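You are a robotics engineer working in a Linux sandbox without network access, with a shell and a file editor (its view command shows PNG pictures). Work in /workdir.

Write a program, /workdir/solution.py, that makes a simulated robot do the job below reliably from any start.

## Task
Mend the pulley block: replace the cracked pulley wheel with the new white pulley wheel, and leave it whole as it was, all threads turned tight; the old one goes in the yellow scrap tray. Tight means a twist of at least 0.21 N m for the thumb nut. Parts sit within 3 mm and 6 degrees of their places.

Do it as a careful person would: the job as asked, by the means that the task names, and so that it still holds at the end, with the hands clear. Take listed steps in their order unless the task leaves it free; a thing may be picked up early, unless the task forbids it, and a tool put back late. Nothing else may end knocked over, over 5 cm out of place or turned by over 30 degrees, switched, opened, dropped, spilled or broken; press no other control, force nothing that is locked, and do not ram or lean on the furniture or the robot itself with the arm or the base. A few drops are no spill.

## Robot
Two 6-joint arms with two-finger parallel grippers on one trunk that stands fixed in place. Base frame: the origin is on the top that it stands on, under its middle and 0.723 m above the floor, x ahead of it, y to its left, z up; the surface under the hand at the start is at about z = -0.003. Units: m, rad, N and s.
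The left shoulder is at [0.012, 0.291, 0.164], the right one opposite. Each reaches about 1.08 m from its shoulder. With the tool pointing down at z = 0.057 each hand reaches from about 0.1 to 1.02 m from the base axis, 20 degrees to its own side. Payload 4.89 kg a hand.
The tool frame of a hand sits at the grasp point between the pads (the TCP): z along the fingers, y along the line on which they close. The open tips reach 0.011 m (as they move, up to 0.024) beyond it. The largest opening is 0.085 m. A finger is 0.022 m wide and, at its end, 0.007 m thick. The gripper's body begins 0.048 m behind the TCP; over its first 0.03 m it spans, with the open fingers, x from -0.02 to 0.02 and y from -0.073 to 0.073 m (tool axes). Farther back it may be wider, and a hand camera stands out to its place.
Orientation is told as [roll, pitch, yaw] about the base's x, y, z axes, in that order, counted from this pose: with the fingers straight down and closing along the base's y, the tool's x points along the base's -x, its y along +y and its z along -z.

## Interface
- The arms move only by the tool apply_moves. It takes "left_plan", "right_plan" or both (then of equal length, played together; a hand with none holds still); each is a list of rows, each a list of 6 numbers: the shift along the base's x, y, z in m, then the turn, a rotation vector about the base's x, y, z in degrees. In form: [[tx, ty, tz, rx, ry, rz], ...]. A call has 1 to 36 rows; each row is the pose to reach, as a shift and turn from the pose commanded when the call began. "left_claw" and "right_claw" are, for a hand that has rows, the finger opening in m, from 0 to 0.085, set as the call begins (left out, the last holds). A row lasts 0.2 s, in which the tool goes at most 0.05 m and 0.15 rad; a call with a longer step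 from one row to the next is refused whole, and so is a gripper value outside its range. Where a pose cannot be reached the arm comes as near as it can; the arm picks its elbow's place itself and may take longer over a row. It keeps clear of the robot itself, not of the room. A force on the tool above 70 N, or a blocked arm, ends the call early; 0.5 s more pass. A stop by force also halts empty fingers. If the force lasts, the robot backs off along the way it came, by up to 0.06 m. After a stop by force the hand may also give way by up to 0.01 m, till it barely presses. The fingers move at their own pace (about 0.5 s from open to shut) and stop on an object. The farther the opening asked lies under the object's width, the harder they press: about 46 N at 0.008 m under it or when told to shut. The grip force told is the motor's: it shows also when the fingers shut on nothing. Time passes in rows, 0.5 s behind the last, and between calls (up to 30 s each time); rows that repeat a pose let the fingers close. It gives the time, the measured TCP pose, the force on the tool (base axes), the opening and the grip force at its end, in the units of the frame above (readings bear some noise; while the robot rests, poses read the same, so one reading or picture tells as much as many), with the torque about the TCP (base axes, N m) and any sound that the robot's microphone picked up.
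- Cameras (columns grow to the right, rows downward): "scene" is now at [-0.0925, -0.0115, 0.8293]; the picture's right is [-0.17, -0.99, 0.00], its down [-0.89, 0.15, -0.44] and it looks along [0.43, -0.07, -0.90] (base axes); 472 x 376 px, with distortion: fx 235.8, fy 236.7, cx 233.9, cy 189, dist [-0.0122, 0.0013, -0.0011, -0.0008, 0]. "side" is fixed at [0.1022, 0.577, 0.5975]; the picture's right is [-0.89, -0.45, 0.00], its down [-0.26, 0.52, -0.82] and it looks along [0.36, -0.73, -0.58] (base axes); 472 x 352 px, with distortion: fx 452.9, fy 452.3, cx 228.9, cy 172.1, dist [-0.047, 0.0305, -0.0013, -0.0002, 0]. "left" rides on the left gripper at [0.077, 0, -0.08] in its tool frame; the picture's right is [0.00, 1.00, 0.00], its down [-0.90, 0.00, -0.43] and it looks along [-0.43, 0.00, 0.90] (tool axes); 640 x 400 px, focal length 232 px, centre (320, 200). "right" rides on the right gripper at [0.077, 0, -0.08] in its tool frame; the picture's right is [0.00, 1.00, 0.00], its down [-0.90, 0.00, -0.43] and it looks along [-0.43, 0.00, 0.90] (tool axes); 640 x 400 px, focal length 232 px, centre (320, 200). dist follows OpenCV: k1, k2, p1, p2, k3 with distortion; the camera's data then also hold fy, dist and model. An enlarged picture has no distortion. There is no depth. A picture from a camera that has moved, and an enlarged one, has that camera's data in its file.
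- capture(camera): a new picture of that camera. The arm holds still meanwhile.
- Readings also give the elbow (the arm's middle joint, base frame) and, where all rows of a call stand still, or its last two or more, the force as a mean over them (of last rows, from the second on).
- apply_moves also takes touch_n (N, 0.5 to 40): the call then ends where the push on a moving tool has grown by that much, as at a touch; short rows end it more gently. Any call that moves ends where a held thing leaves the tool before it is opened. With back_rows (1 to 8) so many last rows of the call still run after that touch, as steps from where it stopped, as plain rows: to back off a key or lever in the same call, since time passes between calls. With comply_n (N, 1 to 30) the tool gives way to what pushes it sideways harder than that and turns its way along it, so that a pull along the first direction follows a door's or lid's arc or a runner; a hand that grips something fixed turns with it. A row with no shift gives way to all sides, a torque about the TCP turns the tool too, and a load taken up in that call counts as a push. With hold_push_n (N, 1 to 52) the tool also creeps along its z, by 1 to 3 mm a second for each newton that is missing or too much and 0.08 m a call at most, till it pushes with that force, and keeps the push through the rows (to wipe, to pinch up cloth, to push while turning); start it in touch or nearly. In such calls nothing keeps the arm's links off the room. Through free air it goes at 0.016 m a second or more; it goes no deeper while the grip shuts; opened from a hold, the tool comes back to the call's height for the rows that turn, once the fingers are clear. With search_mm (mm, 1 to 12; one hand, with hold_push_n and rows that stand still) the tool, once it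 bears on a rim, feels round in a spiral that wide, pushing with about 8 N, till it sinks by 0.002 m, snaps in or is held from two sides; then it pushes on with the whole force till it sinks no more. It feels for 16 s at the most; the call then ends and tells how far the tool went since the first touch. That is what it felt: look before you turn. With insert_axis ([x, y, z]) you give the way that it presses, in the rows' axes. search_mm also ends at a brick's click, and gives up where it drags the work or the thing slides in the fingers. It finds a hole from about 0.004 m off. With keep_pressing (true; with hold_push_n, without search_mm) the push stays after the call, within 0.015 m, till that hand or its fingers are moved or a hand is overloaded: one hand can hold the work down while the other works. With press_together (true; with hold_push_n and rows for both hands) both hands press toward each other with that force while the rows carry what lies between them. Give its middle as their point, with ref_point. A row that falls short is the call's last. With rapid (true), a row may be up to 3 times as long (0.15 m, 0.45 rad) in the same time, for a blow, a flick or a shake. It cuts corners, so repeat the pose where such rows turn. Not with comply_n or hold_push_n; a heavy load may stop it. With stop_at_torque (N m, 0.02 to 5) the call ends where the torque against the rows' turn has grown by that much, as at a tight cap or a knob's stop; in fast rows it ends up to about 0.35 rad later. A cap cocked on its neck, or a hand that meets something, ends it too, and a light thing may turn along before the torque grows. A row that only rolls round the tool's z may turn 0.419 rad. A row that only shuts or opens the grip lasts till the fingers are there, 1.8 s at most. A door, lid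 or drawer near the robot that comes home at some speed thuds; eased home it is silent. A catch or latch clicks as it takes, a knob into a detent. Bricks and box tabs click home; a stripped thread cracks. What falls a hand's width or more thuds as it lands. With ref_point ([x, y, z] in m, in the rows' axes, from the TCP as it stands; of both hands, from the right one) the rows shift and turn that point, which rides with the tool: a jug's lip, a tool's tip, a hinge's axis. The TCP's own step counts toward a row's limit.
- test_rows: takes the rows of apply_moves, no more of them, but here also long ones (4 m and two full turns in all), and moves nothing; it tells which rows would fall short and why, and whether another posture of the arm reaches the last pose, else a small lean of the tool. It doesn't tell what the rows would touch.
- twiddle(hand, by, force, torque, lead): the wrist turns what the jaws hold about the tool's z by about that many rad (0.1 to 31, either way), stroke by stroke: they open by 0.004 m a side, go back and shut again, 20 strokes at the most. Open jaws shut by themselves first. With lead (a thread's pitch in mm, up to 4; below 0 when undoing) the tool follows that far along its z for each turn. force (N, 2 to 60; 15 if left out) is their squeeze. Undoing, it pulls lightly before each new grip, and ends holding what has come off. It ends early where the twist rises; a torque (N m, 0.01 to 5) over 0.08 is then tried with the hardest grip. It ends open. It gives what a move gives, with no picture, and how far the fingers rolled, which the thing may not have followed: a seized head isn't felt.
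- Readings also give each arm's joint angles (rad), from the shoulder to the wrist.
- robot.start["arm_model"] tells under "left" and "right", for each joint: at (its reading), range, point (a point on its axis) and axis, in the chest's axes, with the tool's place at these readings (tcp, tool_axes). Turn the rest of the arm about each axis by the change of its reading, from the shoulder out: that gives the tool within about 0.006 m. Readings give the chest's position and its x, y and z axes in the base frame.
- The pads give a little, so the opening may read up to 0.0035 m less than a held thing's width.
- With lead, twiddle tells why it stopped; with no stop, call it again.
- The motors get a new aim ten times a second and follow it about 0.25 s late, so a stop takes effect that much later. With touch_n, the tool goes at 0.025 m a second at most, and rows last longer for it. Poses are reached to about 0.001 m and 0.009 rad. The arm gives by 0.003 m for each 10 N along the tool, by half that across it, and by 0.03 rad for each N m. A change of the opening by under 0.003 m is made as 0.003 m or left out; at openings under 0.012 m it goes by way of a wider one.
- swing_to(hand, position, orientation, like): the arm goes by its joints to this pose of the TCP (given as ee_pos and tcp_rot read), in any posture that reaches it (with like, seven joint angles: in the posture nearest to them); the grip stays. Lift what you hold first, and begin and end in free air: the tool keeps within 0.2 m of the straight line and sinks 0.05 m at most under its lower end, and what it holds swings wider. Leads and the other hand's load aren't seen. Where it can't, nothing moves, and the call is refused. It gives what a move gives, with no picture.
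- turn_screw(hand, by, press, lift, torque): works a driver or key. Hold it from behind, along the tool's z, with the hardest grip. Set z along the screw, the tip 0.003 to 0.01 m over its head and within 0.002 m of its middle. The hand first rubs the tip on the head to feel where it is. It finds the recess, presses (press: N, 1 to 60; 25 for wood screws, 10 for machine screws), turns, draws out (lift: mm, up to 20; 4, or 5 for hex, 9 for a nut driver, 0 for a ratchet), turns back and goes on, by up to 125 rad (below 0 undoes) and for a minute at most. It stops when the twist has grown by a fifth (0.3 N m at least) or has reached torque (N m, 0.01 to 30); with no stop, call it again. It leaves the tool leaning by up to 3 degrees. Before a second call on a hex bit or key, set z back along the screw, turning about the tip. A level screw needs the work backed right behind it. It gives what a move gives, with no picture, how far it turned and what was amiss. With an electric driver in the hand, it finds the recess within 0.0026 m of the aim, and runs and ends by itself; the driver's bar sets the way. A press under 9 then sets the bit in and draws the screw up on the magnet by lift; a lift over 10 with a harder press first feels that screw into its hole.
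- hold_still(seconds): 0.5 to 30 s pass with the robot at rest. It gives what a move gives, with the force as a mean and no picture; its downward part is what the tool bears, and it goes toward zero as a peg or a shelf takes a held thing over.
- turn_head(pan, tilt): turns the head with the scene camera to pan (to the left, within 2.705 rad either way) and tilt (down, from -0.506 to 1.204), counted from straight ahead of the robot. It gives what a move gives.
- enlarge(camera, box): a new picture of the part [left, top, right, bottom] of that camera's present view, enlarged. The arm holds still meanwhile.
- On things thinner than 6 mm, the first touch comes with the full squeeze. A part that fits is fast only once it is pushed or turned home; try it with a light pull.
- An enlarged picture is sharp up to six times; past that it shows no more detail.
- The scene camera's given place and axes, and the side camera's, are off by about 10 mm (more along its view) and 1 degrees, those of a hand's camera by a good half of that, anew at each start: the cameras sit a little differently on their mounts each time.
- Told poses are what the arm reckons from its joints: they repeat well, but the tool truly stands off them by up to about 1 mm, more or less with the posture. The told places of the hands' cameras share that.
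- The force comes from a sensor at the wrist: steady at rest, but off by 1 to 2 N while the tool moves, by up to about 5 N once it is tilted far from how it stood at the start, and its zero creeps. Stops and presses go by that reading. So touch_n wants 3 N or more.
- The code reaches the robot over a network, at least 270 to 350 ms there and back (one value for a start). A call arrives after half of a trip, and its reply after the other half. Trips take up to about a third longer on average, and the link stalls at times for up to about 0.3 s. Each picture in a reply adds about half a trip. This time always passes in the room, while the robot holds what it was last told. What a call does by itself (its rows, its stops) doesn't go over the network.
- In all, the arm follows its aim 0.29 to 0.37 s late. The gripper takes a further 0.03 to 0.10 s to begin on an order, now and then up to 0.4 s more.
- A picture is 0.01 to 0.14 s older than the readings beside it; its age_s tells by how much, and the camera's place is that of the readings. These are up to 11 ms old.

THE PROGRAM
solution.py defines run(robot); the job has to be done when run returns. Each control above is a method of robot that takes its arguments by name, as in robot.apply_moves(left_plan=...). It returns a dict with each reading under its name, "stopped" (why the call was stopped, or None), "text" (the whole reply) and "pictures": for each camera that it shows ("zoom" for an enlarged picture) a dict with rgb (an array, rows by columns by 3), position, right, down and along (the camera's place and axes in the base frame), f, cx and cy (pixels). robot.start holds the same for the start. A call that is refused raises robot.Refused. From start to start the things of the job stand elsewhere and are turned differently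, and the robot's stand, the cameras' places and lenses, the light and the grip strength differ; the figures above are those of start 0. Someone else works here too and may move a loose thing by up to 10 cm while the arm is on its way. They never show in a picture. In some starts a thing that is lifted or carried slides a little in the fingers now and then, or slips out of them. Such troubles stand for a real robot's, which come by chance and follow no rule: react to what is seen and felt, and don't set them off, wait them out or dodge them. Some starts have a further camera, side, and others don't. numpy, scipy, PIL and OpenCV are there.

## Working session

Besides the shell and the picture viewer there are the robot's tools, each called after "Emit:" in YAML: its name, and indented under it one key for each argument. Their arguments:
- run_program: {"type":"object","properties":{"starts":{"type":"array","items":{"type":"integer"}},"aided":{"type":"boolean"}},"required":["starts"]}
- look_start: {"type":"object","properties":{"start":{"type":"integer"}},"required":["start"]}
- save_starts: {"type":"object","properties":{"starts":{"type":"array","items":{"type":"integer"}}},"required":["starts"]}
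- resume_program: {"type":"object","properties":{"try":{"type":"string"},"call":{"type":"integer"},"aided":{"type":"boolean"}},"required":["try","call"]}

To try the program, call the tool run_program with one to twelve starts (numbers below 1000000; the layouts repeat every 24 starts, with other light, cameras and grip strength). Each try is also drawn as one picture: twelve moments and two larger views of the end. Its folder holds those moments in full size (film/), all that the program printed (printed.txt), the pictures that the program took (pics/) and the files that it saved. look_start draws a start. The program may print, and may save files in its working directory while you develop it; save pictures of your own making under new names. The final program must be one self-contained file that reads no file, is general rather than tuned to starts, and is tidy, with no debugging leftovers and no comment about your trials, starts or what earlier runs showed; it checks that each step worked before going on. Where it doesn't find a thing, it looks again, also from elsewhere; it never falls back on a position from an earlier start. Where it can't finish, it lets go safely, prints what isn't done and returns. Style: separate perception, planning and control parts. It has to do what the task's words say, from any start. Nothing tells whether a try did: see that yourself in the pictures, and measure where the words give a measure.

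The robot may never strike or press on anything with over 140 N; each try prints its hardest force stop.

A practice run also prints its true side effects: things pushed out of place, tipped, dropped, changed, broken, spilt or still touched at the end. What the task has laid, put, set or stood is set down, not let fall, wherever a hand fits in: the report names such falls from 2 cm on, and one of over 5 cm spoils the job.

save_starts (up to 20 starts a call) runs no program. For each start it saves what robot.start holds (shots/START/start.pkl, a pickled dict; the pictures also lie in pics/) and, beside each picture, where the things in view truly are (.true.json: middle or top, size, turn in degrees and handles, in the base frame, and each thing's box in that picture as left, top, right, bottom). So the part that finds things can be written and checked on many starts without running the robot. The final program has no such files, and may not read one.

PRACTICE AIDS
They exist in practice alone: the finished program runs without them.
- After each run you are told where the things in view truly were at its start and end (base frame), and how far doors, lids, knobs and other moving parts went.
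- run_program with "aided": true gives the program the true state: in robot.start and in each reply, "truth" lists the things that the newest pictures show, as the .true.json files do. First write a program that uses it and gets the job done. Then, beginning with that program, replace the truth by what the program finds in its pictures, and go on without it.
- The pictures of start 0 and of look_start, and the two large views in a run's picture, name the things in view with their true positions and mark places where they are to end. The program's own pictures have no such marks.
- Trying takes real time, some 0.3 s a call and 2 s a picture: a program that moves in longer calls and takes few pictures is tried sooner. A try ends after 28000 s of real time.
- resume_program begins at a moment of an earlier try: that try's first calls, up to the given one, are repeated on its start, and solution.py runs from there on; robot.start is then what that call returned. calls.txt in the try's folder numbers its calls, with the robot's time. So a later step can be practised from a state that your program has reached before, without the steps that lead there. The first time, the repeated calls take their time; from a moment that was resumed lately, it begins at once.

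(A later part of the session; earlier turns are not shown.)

```bash
cd /workdir && ls && cat src/a_head.py && cat src/b_fit.py
```

```text
exp
mont.py
pics
pk.py
runs
shots
solution.py
src
start0
summ.py
t_col.py
"""Mend the pulley block: take it apart, swap the cracked wheel, and build it up again.

One hand does the work and finds everything with its own camera, which it first
calibrates on the block.  The file has four parts: perception, planning, control
and the job that ties them together.

Frames: a part has its origin in the middle of its underside, z up and x along its
length.  A hand has its origin at the TCP, z pointing up the fingers, y along the
closing line, and its camera on the -x side.  Units are m, rad and N.
"""
from collections import namedtuple

import cv2
import numpy as np
from scipy.spatial.transform import Rotation

# ======================================================================================
# Geometry of the parts and of the hand
# ======================================================================================

PLATE_SIZE = (0.180, 0.070, 0.005)
PLATE_HOLE, PLATE_HOLE_AT = 0.003, (0.080, 0.025)
COVER_SIZE = (0.160, 0.032, 0.010)
COVER_STUD_HOLE, COVER_AXLE_HOLE = 0.0048, 0.0055
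NUT_RADIUS, NUT_BORE, NUT_HEIGHT = 0.0137, 0.0043, 0.017
WHEEL_RADIUS, WHEEL_BUSH, WHEEL_BORE, WHEEL_HEIGHT = 0.025, 0.0083, 0.0053, 0.020
TRAY_SIZE, TRAY_FLOOR = (0.110, 0.120, 0.025), 0.004
STUD_AT, STUD_TOP, AXLE_TOP = 0.062, 0.071, 0.056
LOWER_SEAT, UPPER_SEAT, COVER_SEAT, NUT_SEAT = 0.005, 0.025, 0.047, 0.057
THREAD_PITCH, THREAD_LENGTH = 0.00125, 0.0078

UP = np.array([0.0, 0.0, 1.0])
OPEN = 0.085


def tip_reach(opening):
    """How far the fingertips stand beyond the TCP at this opening."""
    return float(np.interp(opening, [0.0, 0.028, 0.04, 0.05, 0.06, 0.07, 0.085],
                           [0.0242, 0.0239, 0.0229, 0.0213, 0.0191, 0.0166, 0.0112]))


def wrapped(angle, period=2 * np.pi):
    return (angle + period / 2) % period - period / 2


def turn_matrix(rotation_vector):
    return cv2.Rodrigues(np.asarray(rotation_vector, float))[0]


class Pose:
    """A rigid placement: position p and rotation matrix R."""

    def __init__(self, p=(0, 0, 0), R=None):
        self.p = np.array(p, float)
        self.R = np.eye(3) if R is None else R

    @staticmethod
    def level(p, yaw=0.0):
        return Pose(p, turn_matrix(yaw * UP))

    def __matmul__(self, other):
        return Pose(self.p + self.R @ other.p, self.R @ other.R)

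    def __call__(self, points):
        return np.asarray(points, float) @ self.R.T + self.p

    def inverse(self):
        return Pose(-self.R.T @ self.p, self.R.T)

    def nudged(self, step):
        """Shifted by step[:3] and turned about its own origin by step[3:], in outer axes."""
        return Pose(self.p + step[:3], turn_matrix(step[3:]) @ self.R)

    def raised(self, by):
        return Pose(self.p + by * UP, self.R)

    def at_height(self, z):
        return self.raised(z - self.p[2])

    @property
    def yaw(self):
        return float(np.arctan2(self.R[1, 0] - self.R[0, 1], self.R[0, 0] + self.R[1, 1]))

    @property
    def tilt(self):
        return float(np.arccos(np.clip(self.R[2, 2], -1, 1)))


def apart(a, b):
    """Distance between two poses as seen from above."""
    return float(np.linalg.norm((a.p - b.p)[:2]))


# ======================================================================================
# Perception: pictures
# ======================================================================================

def camera_pose(picture):
    axes = np.column_stack([picture["right"], picture["down"], picture["along"]])
    return Pose(picture["position"], Rotation.from_matrix(axes).as_matrix())


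class View:
    """A picture without distortion, the place it was taken from, and which pixels count."""

    def __init__(self, picture, correction=None, balance=1.0):
        self.told = camera_pose(picture)
        self.pose = self.told @ (correction or Pose())
        self.f = float(picture["f"])
        self.centre = np.array([picture["cx"], picture["cy"]], float) - 0.5
        self.rgb = cv2.GaussianBlur((picture["rgb"] * balance).astype(np.float32), (0, 0), 0.7)
        self.usable = np.ones(self.rgb.shape[:2], np.float32)
        self.hand = None
        self._blurred = {1: self.rgb}

    def depth(self, points):
        return np.maximum((points - self.pose.p) @ self.pose.R[:, 2], 1e-3)

    def project(self, points):
        local = (points - self.pose.p) @ self.pose.R
        return self.centre + self.f * local[..., :2] / np.maximum(local[..., 2:], 1e-3)

    def on_level(self, pixels, z):
        """Where the rays through these pixels meet the level plane at height z."""
        slope = (np.asarray(pixels, float) - self.centre) / self.f
        rays = slope @ self.pose.R[:, :2].T + self.pose.R[:, 2]
        return self.pose.p + rays * (z - self.pose.p[2]) / np.minimum(rays[..., 2:], -0.05)

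    def blurred(self, stride):
        if stride not in self._blurred:
            self._blurred[stride] = cv2.GaussianBlur(self.rgb, (0, 0), 0.6 * stride)
        return self._blurred[stride]

    def sees(self, points):
        return sample(self.usable, self.project(points)) > 0.99

    def colours(self, points):
        return sample(self.rgb, self.project(points))

    def hide(self, points):
        """Leave out whatever lies behind the convex body with these corners."""
        pixels = np.clip(self.project(points), -5000, 5000).astype(np.int32)
        cv2.fillConvexPoly(self.usable, cv2.convexHull(pixels), 0.0)


def sample(image, pixels):
    """Values of an image at an array of pixel positions; zero outside it."""
    grid = np.asarray(pixels, np.float32)
    if grid.size == 0:
        return np.zeros(grid.shape[:-1] + image.shape[2:], np.float32)
    flat = grid.reshape(-1, grid.shape[-2], 2) if grid.ndim > 1 else grid.reshape(1, 1, 2)
    values = cv2.remap(image, np.clip(flat, -9, 9000), None, cv2.INTER_LINEAR)
    return values.reshape(grid.shape[:-1] + image.shape[2:])


# ======================================================================================
# Perception: edge models of the parts
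# ======================================================================================

# An edge is a row of points with their tangents, a point on its inner side, and a cue:
# the mix of red, green and blue that the inner side has more of (None for any contrast).
Edge = namedtuple("Edge", "points tangents inside cue")
DARKER = (-0.33, -0.33, -0.33)
REDDER = (1.0, -0.7, -0.3)
YELLOWER = (0.2, 0.8, -1.0)
GREYER = (-1.0, 0.0, 1.0)
DARKER_AND_GREYER = (-1.0, -0.3, 0.5)


def ring(radius, z=0.0, count=32, at=(0.0, 0.0)):
    angles = np.linspace(0, 2 * np.pi, count, endpoint=False)
    return np.column_stack([at[0] + radius * np.cos(angles), at[1] + radius * np.sin(angles),
                            np.full(count, z)])


def rectangle(size, z=0.0):
    return np.array([[x * size[0] / 2, y * size[1] / 2, z]
                     for x, y in ((1, 1), (-1, 1), (-1, -1), (1, -1))])


def box_corners(xs, ys, zs):
    return np.array([[x, y, z] for x in xs for y in ys for z in zs], float)


def circle_edge(radius, z, cue, count=32, at=(0.0, 0.0)):
    points, middle = ring(radius, z, count, at), np.array([at[0], at[1], z])
    return Edge(points, np.cross(UP, points - middle) / radius, middle, cue)


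def prism_outline(base, height, eye, cue, spacing, uprights=True):
    """The outline of an upright convex prism as it is seen from the eye."""
    ahead = np.roll(base, -1, axis=0)
    facing = np.sum((eye - base) * np.cross(ahead - base, UP), axis=1) > 0
    top, foot = facing != (eye[2] > height), facing != (eye[2] < 0)
    corner = (facing != np.roll(facing, 1)) & uprights
    starts = np.vstack([base[top] + height * UP, base[foot], base[corner]])
    spans = np.vstack([ahead[top] + height * UP, ahead[foot], base[corner] + height * UP]) - starts
    lengths = np.linalg.norm(spans, axis=1)
    counts = np.maximum(1, np.round(lengths / spacing)).astype(int)
    which = np.repeat(np.arange(len(counts)), counts)
    shares = np.concatenate([(np.arange(count) + 0.5) / count for count in counts])
    return Edge(starts[which] + spans[which] * shares[:, None], (spans / lengths[:, None])[which],
                height / 2 * UP, cue)


def facing_ends(eye, height):
    """Heights of those flat ends of a part that the eye looks onto, not just along."""
    margin = 0.3 * np.linalg.norm(eye)
    return [z for z, lead in ((height, eye[2] - height), (0.0, -eye[2])) if lead > margin]


def nut_edges(eye):
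    return [prism_outline(ring(NUT_RADIUS, count=60), NUT_HEIGHT, eye, REDDER, 0.003)] + [
        circle_edge(NUT_BORE, z, None, 24) for z in facing_ends(eye, NUT_HEIGHT)]


def wheel_edges(eye):
    edges = [prism_outline(ring(WHEEL_RADIUS, count=72), WHEEL_HEIGHT, eye, None, 0.003, False)]
    for z in facing_ends(eye, WHEEL_HEIGHT):
        edges += [circle_edge(WHEEL_BUSH, z, YELLOWER), circle_edge(WHEEL_BORE, z, None, 16)]
    return edges


def cover_edges(eye):
    edges = [prism_outline(rectangle(COVER_SIZE), COVER_SIZE[2], eye, DARKER_AND_GREYER, 0.0025)]
    for z in facing_ends(eye, COVER_SIZE[2]):
        edges += [circle_edge(radius, z, None, 20, (x, 0.0)) for x, radius in (
            (-STUD_AT, COVER_STUD_HOLE), (0.0, COVER_AXLE_HOLE), (STUD_AT, COVER_STUD_HOLE))]
    return edges


def plate_edges(eye):
    holes = rectangle(2 * np.array(PLATE_HOLE_AT))
    return [prism_outline(rectangle(PLATE_SIZE), PLATE_SIZE[2], eye, GREYER, 0.003)] + [
        circle_edge(PLATE_HOLE, PLATE_SIZE[2], DARKER, 16, hole[:2]) for hole in holes]


# ======================================================================================
# Perception: fitting the models to pictures
# ======================================================================================

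Match = namedtuple("Match", "points normals pixels contrast scale share")
Fit = namedtuple("Fit", "pose score share")
SLIDE, SLIDE_TURN, SHIFT, SHIFT_TURN = (0, 1), (0, 1, 5), (0, 1, 2), (0, 1, 2, 5)
SHIFT_LEAN, ANY_WAY = (0, 1, 2, 3, 4), (0, 1, 2, 3, 4, 5)
SEARCH_WIDTHS = (0.003, 0.002, 0.0012, 0.0008, 0.0008)
LEAST_CONTRAST = 0.05


def match_edges(view, model, pose, width):
    """For each visible point of the model, find the clearest edge within width of it."""
    edges = model(pose.inverse()(view.pose.p))
    points = np.vstack([edge.points for edge in edges])
    tangents = np.vstack([edge.tangents for edge in edges])
    insides = np.vstack([np.tile(edge.inside, (len(edge.points), 1)) for edge in edges])
    cues = np.vstack([np.tile(edge.cue or (0, 0, 0), (len(edge.points), 1)) for edge in edges])

    pixels = view.project(pose(points))
    along = view.project(pose(points + 1e-4 * tangents)) - pixels
    normals = along[:, ::-1] * (1, -1) / (np.linalg.norm(along, axis=1, keepdims=True) + 1e-12)
    inward = np.sum(normals * (pixels - view.project(pose(insides))), axis=1) < 0
    normals[inward] *= -1

    scale = view.f / np.maximum(view.depth(pose(points)), 0.04)
    reach = max(2.5, width * float(np.median(scale)))
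    stride = max(1, int(reach / 7))
    count = int(np.ceil(reach / stride))
    offsets = np.arange(-count - 2, count + 3) * stride
    lines = pixels[:, None] + offsets[:, None] * normals[:, None]
    seen = sample(view.usable, lines).min(axis=1) > 0.99
    profiles = sample(view.blurred(stride), lines)
    profiles /= profiles.mean(axis=1, keepdims=True) + 10.0
    steps = profiles[:, :-2] - profiles[:, 2:]
    response = np.where(cues.any(axis=1)[:, None], np.einsum("nkc,nc->nk", steps, cues),
                        np.linalg.norm(steps, axis=2) / np.sqrt(3))

    before, middle, after = response[:, :-2], response[:, 1:-1], response[:, 2:]
    peaks = np.where((middle >= before) & (middle >= after), np.maximum(middle, 0), 0)
    best = np.argmax(peaks * (1 - 0.5 * (offsets[2:-2] / offsets[-3]) ** 2), axis=1)
    at = np.arange(len(points)), best
    bend = np.minimum(before[at] - 2 * middle[at] + after[at], -1e-6)
    offset = offsets[2:-2][best] + stride * np.clip((before[at] - after[at]) / (2 * bend), -1, 1)
    found = pixels + offset[:, None] * normals
    return Match(points[seen], normals[seen], found[seen], peaks[at][seen], scale[seen],
                 float(seen.mean()))


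def misfits(view, pose, match):
    """How far each model point lies from its edge, in m at the part."""
    gaps = view.project(pose(match.points)) - match.pixels
    return np.sum(gaps * match.normals, axis=1) / match.scale


def robust_step(misfit_of, count, matches, width):
    """The change of count parameters that best removes the misfits, ignoring stray edges."""
    misfit = misfit_of(np.zeros(count))
    slopes = np.column_stack([(misfit_of(1e-5 * unit) - misfit) / 1e-5 for unit in np.eye(count)])
    contrast = np.concatenate([match.contrast for match in matches])
    trust = np.clip(contrast / (3 * LEAST_CONTRAST), 0, 1) ** 2
    spread = np.maximum(0.35 * width, 0.7 / np.concatenate([match.scale for match in matches]))
    step, weights = np.zeros(count), trust
    for _ in range(6):
        normal = slopes.T @ (slopes * weights[:, None]) + 1e-5 * np.eye(count)
        step = -np.linalg.solve(normal, slopes.T @ (weights * misfit))
        weights = trust / (1 + ((misfit + slopes @ step) / spread) ** 2) ** 2
    return step


def spread_over(freedoms, values):
    step = np.zeros(6)
    step[list(freedoms)] = values
    return step


def rate(views, model, pose):
    """The share of the model's visible points that lie on an edge, and the share visible."""
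    hits, shares = [], []
    for view in views:
        match = match_edges(view, model, pose, 0.001)
        near = np.abs(misfits(view, pose, match)) < np.maximum(0.0005, 0.9 / match.scale)
        hits.append(near & (match.contrast > LEAST_CONTRAST))
        shares.append(match.share)
    hits = np.concatenate(hits)
    return Fit(pose, float(hits.mean()) if len(hits) >= 20 else 0.0, max(shares))


def fit(views, model, pose, freedoms, widths=SEARCH_WIDTHS, frame=None):
    """Move a model onto the edges in the views, in the given freedoms of the given frame."""
    frame = frame or Pose()
    local = frame.inverse() @ pose
    for width in widths:
        matches = [match_edges(view, model, frame @ local, width) for view in views]
        if sum(np.count_nonzero(match.contrast > LEAST_CONTRAST) for match in matches) < 15:
            return Fit(frame @ local, 0.0, max(match.share for match in matches))

        def misfit_of(values):
            moved = frame @ local.nudged(spread_over(freedoms, values))
            return np.concatenate([misfits(view, moved, match)
                                   for view, match in zip(views, matches)])

        step = spread_over(freedoms, robust_step(misfit_of, len(freedoms), matches, width))
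        excess = max(1.0, np.linalg.norm(step[:3]) / 0.008, np.linalg.norm(step[3:]) / 0.2)
        local = local.nudged(step / excess)
    return rate(views, model, frame @ local)


def nut_seats(block):
    return [block @ Pose((side * STUD_AT, 0, NUT_SEAT)) for side in (-1, 1)]


def calibrate(views, blocks):
    """Find how the camera truly sits on its mount from views of the whole block.

    blocks holds where each view, uncorrected, shows the block.  Returns the correction
    of the camera's pose, the block's pose, and the median misfit that is left.
    """
    def members(block):
        return [(nut_edges, seat) for seat in nut_seats(block)] + [(plate_edges, block)]

    sightings = []
    for view, seen in zip(views, blocks):
        for index, (model, pose) in enumerate(members(seen)):
            freedoms = SHIFT_TURN if model is plate_edges else SHIFT
            found = fit([view], model, pose, freedoms, (0.005,) + SEARCH_WIDTHS)
            if found.score > 0.3:
                sightings.append((view, index, match_edges(view, model, found.pose, 0.0008)))
    correction, block = Pose(), blocks[0]
    if len(sightings) < 2 * len(views):
        return correction, block, np.inf
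    across_hand = np.linalg.svd(views[0].told.R[2:])[2][1:]

    def changed(values):
        return (correction.nudged(np.r_[values[:2] @ across_hand, values[2:5]]),
                block.nudged(spread_over(SHIFT_TURN, values[5:])))

    def misfit_of(values):
        mount, placed = changed(values)
        for view in views:
            view.pose = view.told @ mount
        poses = [pose for _, pose in members(placed)]
        return np.concatenate([misfits(view, poses[index], match)
                               for view, index, match in sightings])

    matches = [match for _, _, match in sightings]
    for width in (0.1, 0.02, 0.004, 0.0015, 0.001):
        correction, block = changed(robust_step(misfit_of, 9, matches, width))
    clear = np.concatenate([match.contrast for match in matches]) > LEAST_CONTRAST
    return correction, block, float(np.median(np.abs(misfit_of(np.zeros(9)))[clear]))
```

```bash
cd /workdir && cat exp/lib.py && cat exp/collect.py && cat t_col.py pk.py summ.py mont.py && nproc && free -g
```

```text
import numpy as np, pickle
from scipy.spatial.transform import Rotation as Rot
class Arm:
    def __init__(s,robot,h):
        s.robot=robot;s.h=h;s.r=robot.start
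        s.sync()
    def sync(s):
        s.p=np.array(s.r[s.h+'_ee_pos']);s.R=Rot.from_euler('xyz',s.r[s.h+'_tcp_rot'])
    def show(s,tag=''):
        r=s.r;h=s.h
        extra=[l for l in r['text'].split('\n') if not l.startswith(('left_','right_','chest','head','time_s'))and 'joints allow' not in l]
        print(tag,r['time_s'],r[h+'_ee_pos'],r[h+'_tcp_rot'],'F',r[h+'_force'],'M',r[h+'_moment'],'w',r[h+'_grip_width'],r[h+'_grasp_force'],'|',[e[:150] for e in extra])
    def go(s,p=None,yaw=None,claw=None,step=0.04,hold=1,tag='',**kw):
        p=s.p if p is None else np.array(p,float)
        Rn=s.R if yaw is None else (yaw if isinstance(yaw,Rot) else Rot.from_euler('z',yaw,degrees=True))
        d=p-s.p; w=(Rn*s.R.inv()).as_rotvec()
        n=int(max(np.linalg.norm(d)/step,np.linalg.norm(w)/0.14))+1
        rows=[[float(v) for v in list(d*(i+1)/n)+list(np.degrees(w)*(i+1)/n)] for i in range(n)]
        rows+=[rows[-1]]*hold
        kw[s.h+'_plan']=rows
        if claw is not None: kw[s.h+'_claw']=claw
        s.r=s.robot.apply_moves(**kw)
        s.p=p;s.R=Rn
        if s.r['stopped'] or 'hold_push_n' in kw or 'comply_n' in kw: s.sync()
        s.show(tag+' go '+str(np.round(p,4)))
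        return s.r
    def call(s,name,**kw):
        s.r=getattr(s.robot,name)(**kw); s.sync(); s.show(name); return s.r
    def shot(s,name,box=None):
        r=s.robot.capture(camera=s.h) if box is None else s.robot.enlarge(camera=s.h,box=box)
        pickle.dump((r,s.r),open(name+'.pkl','wb'))
        return r
    def truth(s,*words):
        r=s.robot.capture(camera=s.h)
        for t in r['truth']:
            if any(w in t['name'] for w in words): print('   T',t['name'],t.get('centre'),t.get('yaw'),t.get('tilt'),t.get('foot_top_z'))
    def roll(s,deg,dz=0,rate=23.5,claw=None,hold=0,pre=0,**kw):
        n=int(np.ceil(abs(deg)/rate))
        ax=s.R.apply([0,0,1])
        rows=[[0.]*6]*pre+[[0,0,dz*(i+1)/n]+[float(v) for v in ax*deg*(i+1)/n] for i in range(n)]
        rows+=[rows[-1]]*hold
        kw[s.h+'_plan']=rows
        if claw is not None: kw[s.h+'_claw']=claw
        s.r=s.robot.apply_moves(**kw)
        s.p=s.p+[0,0,dz];s.R=Rot.from_rotvec(ax*np.radians(deg))*s.R
        if s.r['stopped'] or 'hold_push_n' in kw or 'comply_n' in kw: s.sync()
        s.show(f'roll {deg}')
        return s.r
    def grip(s,w):
        s.r=s.robot.apply_moves(**{s.h+'_plan':[[0.]*6],s.h+'_claw':w}); s.show(f'grip {w}')
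import numpy as np, pickle
from scipy.spatial.transform import Rotation as Rot
class Arm:
    def __init__(s,robot,h):
        s.robot=robot;s.h=h;s.r=robot.start
        s.sync()
    def sync(s):
        s.p=np.array(s.r[s.h+'_ee_pos']);s.R=Rot.from_euler('xyz',s.r[s.h+'_tcp_rot'])
    def show(s,tag=''):
        r=s.r;h=s.h
        extra=[l for l in r['text'].split('\n') if not l.startswith(('left_','right_','chest','head','time_s'))and 'joints allow' not in l]
        print(tag,r['time_s'],r[h+'_ee_pos'],r[h+'_tcp_rot'],'F',r[h+'_force'],'M',r[h+'_moment'],'w',r[h+'_grip_width'],r[h+'_grasp_force'],'|',[e[:150] for e in extra])
    def go(s,p=None,yaw=None,claw=None,step=0.04,hold=1,tag='',**kw):
        p=s.p if p is None else np.array(p,float)
        Rn=s.R if yaw is None else (yaw if isinstance(yaw,Rot) else Rot.from_euler('z',yaw,degrees=True))
        d=p-s.p; w=(Rn*s.R.inv()).as_rotvec()
        n=int(max(np.linalg.norm(d)/step,np.linalg.norm(w)/0.14))+1
        rows=[[float(v) for v in list(d*(i+1)/n)+list(np.degrees(w)*(i+1)/n)] for i in range(n)]
        rows+=[rows[-1]]*hold
        kw[s.h+'_plan']=rows
        if claw is not None: kw[s.h+'_claw']=claw
        s.r=s.robot.apply_moves(**kw)
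        s.p=p;s.R=Rn
        if s.r['stopped'] or 'hold_push_n' in kw or 'comply_n' in kw: s.sync()
        s.show(tag+' go '+str(np.round(p,4)))
        return s.r
    def call(s,name,**kw):
        s.r=getattr(s.robot,name)(**kw); s.sync(); s.show(name); return s.r
    def shot(s,name,box=None):
        r=s.robot.capture(camera=s.h) if box is None else s.robot.enlarge(camera=s.h,box=box)
        pickle.dump((r,s.r),open(name+'.pkl','wb'))
        return r
    def truth(s,*words):
        r=s.robot.capture(camera=s.h)
        for t in r['truth']:
            if any(w in t['name'] for w in words): print('   T',t['name'],t.get('centre'),t.get('yaw'),t.get('tilt'),t.get('foot_top_z'))
    def roll(s,deg,dz=0,rate=23.5,claw=None,hold=0,pre=0,**kw):
        n=int(np.ceil(abs(deg)/rate))
        ax=s.R.apply([0,0,1])
        rows=[[0.]*6]*pre+[[0,0,dz*(i+1)/n]+[float(v) for v in ax*deg*(i+1)/n] for i in range(n)]
        rows+=[rows[-1]]*hold
        kw[s.h+'_plan']=rows
        if claw is not None: kw[s.h+'_claw']=claw
        s.r=s.robot.apply_moves(**kw)
        s.p=s.p+[0,0,dz];s.R=Rot.from_rotvec(ax*np.radians(deg))*s.R
        if s.r['stopped'] or 'hold_push_n' in kw or 'comply_n' in kw: s.sync()
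        s.show(f'roll {deg}')
        return s.r
    def grip(s,w):
        s.r=s.robot.apply_moves(**{s.h+'_plan':[[0.]*6],s.h+'_claw':w}); s.show(f'grip {w}')
import time
def run(robot):
    try: job(robot)
    finally: print('\n'*1500)
def job(robot):
    t0=time.time()
    st=robot.start
    T=lambda r,n:[t for t in r['truth'] if t['name']==n]
    cov=T(st,'pulley cover')[0]; c=np.array(cov['centre']); yaw=cov['yaw']
    a=np.radians(yaw+90); ex=np.array([np.cos(a),np.sin(a),0]); ey=np.array([-np.sin(a),np.cos(a),0]); ez=np.array([0,0,1.])
    new=[np.array(t['centre']) for t in T(st,'pulley wheel') if np.linalg.norm(np.array(t['centre'])-c)>0.05][0]
    tray=np.array(T(st,'scrap tray')[0]['centre'])
    B=Arm(robot,'right');A=Arm(robot,'left')
    B.go([0.47,-0.42,0.36]); A.go([0.47,0.42,0.36])
    robot.turn_head(pan=0,tilt=1.1)
    r=robot.capture(camera='scene'); pickle.dump((r,r),open('scene.pkl','wb'))
    r2=robot.enlarge(camera='scene',box=[136,109,336,268]); pickle.dump((r2,r),open('scenez.pkl','wb'))
    def zoom(name,p,rad):
        r=A.shot(name)
        pic=r['pictures']['left']; d=p-pic['position']; z=d@pic['along']
        u=320+232.3*d@pic['right']/z; v=200+232.3*d@pic['down']/z; h=max(34,min(200,232.3*rad/z)); w=h*1.6
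        u=np.clip(u,w,640-w); v=np.clip(v,h,400-h)
        A.shot(name+'_z',[int(u-w),int(v-h),int(u+w),int(v+h)])
    A.go(c+[0,0,0.2],yaw,claw=0.085)
    A.shot('over')
    for i,(y,off) in enumerate([(0,[0,0,0.13]),(90,[0,0,0.085]),(180,[0,0,0.085]),(-90,[0,0,0.085]),(0,[0,0,0.085]),(0,[0.05,0.0,0.085])]):
        if y==-90: A.go(None,yaw+45)
        A.go(c+off,yaw+y,hold=2)
        zoom(f'cal{i}',c+[0,0,0.01],0.095 if y%180==0 else 0.06)
    p=c+0.028*ey
    A.go(p+[0,0,0.04],yaw,claw=0.012)
    A.go(p+[0,0,0.02],step=0.001,touch_n=3,hold=0)
    zb=A.p[2]-0.0242-0.057
    print('zb',zb,cov['foot_top_z'])
    o=np.array([c[0],c[1],zb])
    cands=[(0.09,0.03),(0.09,-0.04),(0.09,-0.11),(0.0,0.15),(0.0,-0.15),(0.09,-0.17)]
    spots=[o+x*ex+y*ey for x,y in cands]; spots=[p for p in spots if np.linalg.norm((p-new)[:2])>0.085]
    spots.insert(2,o+0.175*ex-0.05*ey)
    def held(name,rad):
        zoom(name,A.p-[0,0,0.015],rad)
    def put(p,dz,w,name,rad,high):
        A.go([p[0],p[1],A.p[2]],yaw)
        held(name+'_held2',rad)
        A.go(p+ez*(dz+0.006),step=0.025,hold=0)
        A.go(p+ez*(dz-0.004),step=0.0015,touch_n=4,hold=0)
        A.grip(w)
        A.go(p+ez*high,claw=0.085 if name!='old' else None)
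        zoom(name+'_down',p+ez*0.015,rad*1.3)
    for k,s in enumerate((1,-1)):
        n=o+s*0.062*ey
        A.go(n+ez*0.125,yaw,claw=0.085)
        zoom(f'nut{k}_on',n+ez*0.074,0.025)
        A.go(None,yaw-90,claw=0.038)
        A.go(n+ez*0.083,step=0.02)
        for i in range(12):
            A.grip(0.0 if i==0 else 0.022)
            A.roll(270,0.00094)
            if i>=6:
                p=A.p.copy()
                A.go(p+ez*0.003,step=0.001,hold=2)
                A.truth('nut','plate')
                if abs(A.r['left_force'][2])<2 and i>=8: break
                A.go(p)
            A.grip(0.036)
            A.roll(-270)
        A.grip(0.015)
        A.go(n+ez*0.125,step=0.008)
        held(f'nut{k}_held',0.025)
        put(spots[k],0.026,0.045,f'nut{k}',0.025,0.085)
        A.go(A.p+ez*0.04)
    A.go(o+ez*0.125,yaw,claw=0.085); zoom('cover_on',o+ez*0.057,0.095)
    A.go(o+ez*0.0715,yaw,claw=0.045,step=0.015); A.grip(0.02)
    A.go(o+ez*0.12,step=0.004); held('cover_held',0.095)
    put(spots[2],0.0245,0.045,'cover',0.095,0.12)
    for name,h,dest in (('blue',0.025,spots[3]),('old',0.005,np.array([tray[0],tray[1],zb+0.004]))):
        A.go(o+ez*0.12,yaw,claw=0.085); zoom(name+'_on',o+ez*0.03,0.1)
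        A.go(o+ez*(h+0.0233),claw=0.062,step=0.02); A.grip(0.04)
        A.go(o+ez*0.085,step=0.006,hold=0); A.go(o+ez*0.115); held(name+'_held',0.035)
        put(dest,0.0233,0.062,name,0.035,0.085)
        A.go(A.p+ez*0.035)
    A.go(o+ez*0.12,yaw,claw=0.085); zoom('bare',o+ez*0.03,0.1)
    A.go(o+ez*0.24+0.05*ex,yaw); A.shot('over2')
    A.go(None,yaw+90); A.shot('over3')
    rel=new-o
    for name,h,src,y in (('new',0.005,np.array([new[0],new[1],zb]),yaw-90 if abs(rel@ey)<0.13 or new[1]<-0.25 else yaw),('blue',0.025,spots[3],yaw)):
        A.go(src+ez*0.12,y,claw=0.085);A.go(src+ez*0.085); zoom(name+'_pre',src+ez*0.02,0.04)
        r=robot.capture(camera='left')
        q=min((np.array(t['centre']) for t in T(r,'pulley wheel')),key=lambda q:np.linalg.norm(q-src))
        if np.linalg.norm((q-src)[:2])>0.003: print('MOVED',q,src); src=np.array([q[0],q[1],zb]); A.go(src+ez*0.085)
        A.go(src+ez*0.0233,claw=0.062,step=0.02); A.grip(0.04)
        A.go(src+ez*0.115); A.go(o+ez*0.115,yaw); held(name+'_held3',0.035)
        A.go(o+ez*0.085,hold=0)
        A.go(o+ez*(h+0.02),step=0.003,touch_n=5,hold=0)
        if A.p[2]>zb+0.06:
            A.go(None,hold=2,hold_push_n=8,search_mm=4)
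            A.go([A.p[0],A.p[1],zb+h+0.02],step=0.003,touch_n=5,hold=0)
        A.grip(0.062); A.go(o+ez*0.12); A.grip(0.085); zoom(name+'_in',o+ez*0.03,0.1)
    for name,src,dz,dst,h,w,rad in (('cover',spots[2],0.0245,o,0.047,0.045,0.095),('nut0',spots[0],0.026,o+0.062*ey,0.06,0.04,0.025),('nut1',spots[1],0.026,o-0.062*ey,0.06,0.04,0.025)):
        A.go(src+ez*0.12,yaw,claw=0.085); zoom(name+'_pre',src+ez*0.01,rad*1.3)
        A.go(src+ez*dz,claw=w,step=0.02); A.grip(0.018)
        A.go(src+ez*0.12); A.go(dst+ez*0.12); held(name+'_held3',rad)
        A.go(dst+ez*(0.075+dz),hold=0)
        A.go(dst+ez*(h+dz-0.003),step=0.002,touch_n=5,hold=0)
        A.truth('nut','cover')
        if name!='cover':
            A.roll(180)
            for i in range(12):
                if i: A.grip(0.022)
                A.roll(-270,-0.00094,stop_at_torque=0.12)
                if i<3: A.truth('nut')
                if A.r['stopped']: break
                A.grip(0.036); A.roll(270)
            A.grip(0.036); A.go(None,yaw+45)
            A.call('twiddle',hand='left',by=6,force=15,lead=1.25,torque=0.35)
            A.truth('nut')
        A.grip(w); A.go(dst+ez*0.125); A.go(None,yaw,claw=0.085); zoom(name+'_in',dst+ez*0.06,rad*1.2)
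    A.go(o+ez*0.24+0.05*ex,yaw); A.shot('over4')
    print('real',time.time()-t0)
import glob,numpy as np
exec(open('src/a_head.py').read()+open('src/b_fit.py').read())
from pk import load
from summ import things
S=[1,2,4,5,6,8,9,11,13,14,16,17,20,23]
def true_block(s):
    c=[t for t in things(s) if t['name']=='pulley cover'][0]
    return Pose.level(np.array(c['centre'])-[0,0,0.052],np.radians(c['yaw']))
def ab(c):
    c=np.log(c+6); return np.array([c[...,0]-c[...,1],c[...,1]-c[...,2],c.mean(-1)])
if __name__=='__main__':
  for nm in ('over','scenez'):
    rows={}
    for s in S:
        pic,m,tr=load(s,nm); v=View(pic); B=true_block(s)
        grey=np.median(v.rgb.reshape(-1,3),axis=0)
        l=np.log(v.rgb+6); 
        def col(p): 
            q=B(ring(0.002,p[2],8,p[:2])); return ab(np.median(v.colours(q),axis=0))
        d={'wood':col((0.02,0.16,0)),'table':col((-0.05,-0.14,-0.009)),'tray':col((-0.135,0.11,0.004)),'cover':col((0.03,0,0.057))}
        a=l[...,0]-l[...,1]; u=v.project(B((-0.062,0,0.074))).astype(int); w=np.s_[u[1]-20:u[1]+20,u[0]-20:u[0]+20]; k=a[w]>np.percentile(a[w],93); d['nut']=ab(np.median(v.rgb[w][k],axis=0))
        d['median']=np.array([np.median(a),np.median(l[...,1]-l[...,2]),np.median(l)])
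        for k,x in d.items(): rows.setdefault(k,[]).append(x)
    for k,x in rows.items(): x=np.array(x); print(nm,k,np.round(x.min(0),2),np.round(np.median(x,0),2),np.round(x.max(0),2), 'rel table',np.round((x-rows['table']).min(0),2),np.round((x-rows['table']).max(0),2))
import pickle,sys,cv2,numpy as np
from mont import mont
def load(s,n,run='007'):
    import glob; r,m=pickle.load(open(glob.glob(f'/workdir/runs/00[79]_start{s}/{n}.pkl')[0],'rb'))
    return list(r['pictures'].values())[0],m,r.get('truth')
if __name__=='__main__':
    L=[]
    for a in sys.argv[3:]:
        s,n=a.split(':'); im=load(s,n)[0]['rgb'].copy(); cv2.putText(im,a,(4,20),0,0.7,(0,255,0),2); L.append(im)
    w=int(sys.argv[2]); mont(L,'/workdir/pics/m.png',int(sys.argv[1]),w,w*400//640)
import json,glob,pickle,numpy as np
def things(s):
    seen={}
    for f in sorted(glob.glob(f'shots/{s}/pics/*.true.json')):
        for t in json.load(open(f))['things']:
            seen[(t['name'],tuple(t.get('centre',t.get('top',[]))))]=t
    return list(seen.values())
if __name__=='__main__':
  for s in range(24):
    T=things(s)
    st=pickle.load(open(f'shots/{s}/start.pkl','rb'))
    cov=[t for t in T if t['name']=='pulley cover'][0]
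    c=np.array(cov['centre']);a=np.radians(cov['yaw']+90)
    R=np.array([[np.cos(a),np.sin(a),0],[-np.sin(a),np.cos(a),0],[0,0,1]])
    f=lambda t:np.round(R@(np.array(t['centre'])-c)*1000).astype(int).tolist()
    print(s,'side' in st['pictures'],c,cov['yaw'],'new',[f(t) for t in T if t['name']=='pulley wheel' and abs(f(t)[0])+abs(f(t)[1])>5],'crk',[f(t)[2] for t in T if t['name'].startswith('crack')],'tray',[f(t) for t in T if t['name']=='scrap tray'],np.round(st['left_ee_pos'],2),np.round(st['right_ee_pos'],2))
import sys
from PIL import Image, ImageDraw
def mont(files,out,cols=3,w=640,h=400):
    rows=(len(files)+cols-1)//cols
    M=Image.new('RGB',(w*cols,h*rows))
    for i,f in enumerate(files):
        im=Image.open(f).convert('RGB') if isinstance(f,str) else Image.fromarray(f)
        s=min(w/im.width,h/im.height); im=im.resize((int(im.width*s),int(im.height*s)),Image.LANCZOS)
        if isinstance(f,str): ImageDraw.Draw(im).text((3,3),f[-36:],fill=(0,255,0))
        M.paste(im,(w*(i%cols),h*(i//cols)))
    M.save(out)
if __name__=='__main__':
    cols=int(sys.argv[1]); w=int(sys.argv[2])
    mont(sys.argv[3:],'/workdir/pics/m.png',cols,w,w*400//640)
2
               total        used        free      shared  buff/cache   available
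Mem:               3           0           3           0           0           3
Swap:              0           0           0
```

```bash
cd /workdir && python3 pk.py 3 600 8:scenez 8:over 8:cal0 8:cal1 8:cal2_z 8:cal4_z 8:nut0_on_z 8:nut0_held_z 8:cover_on_z 8:cover_held_z 8:blue_on_z 8:blue_held_z
```

```text
(no output)
```

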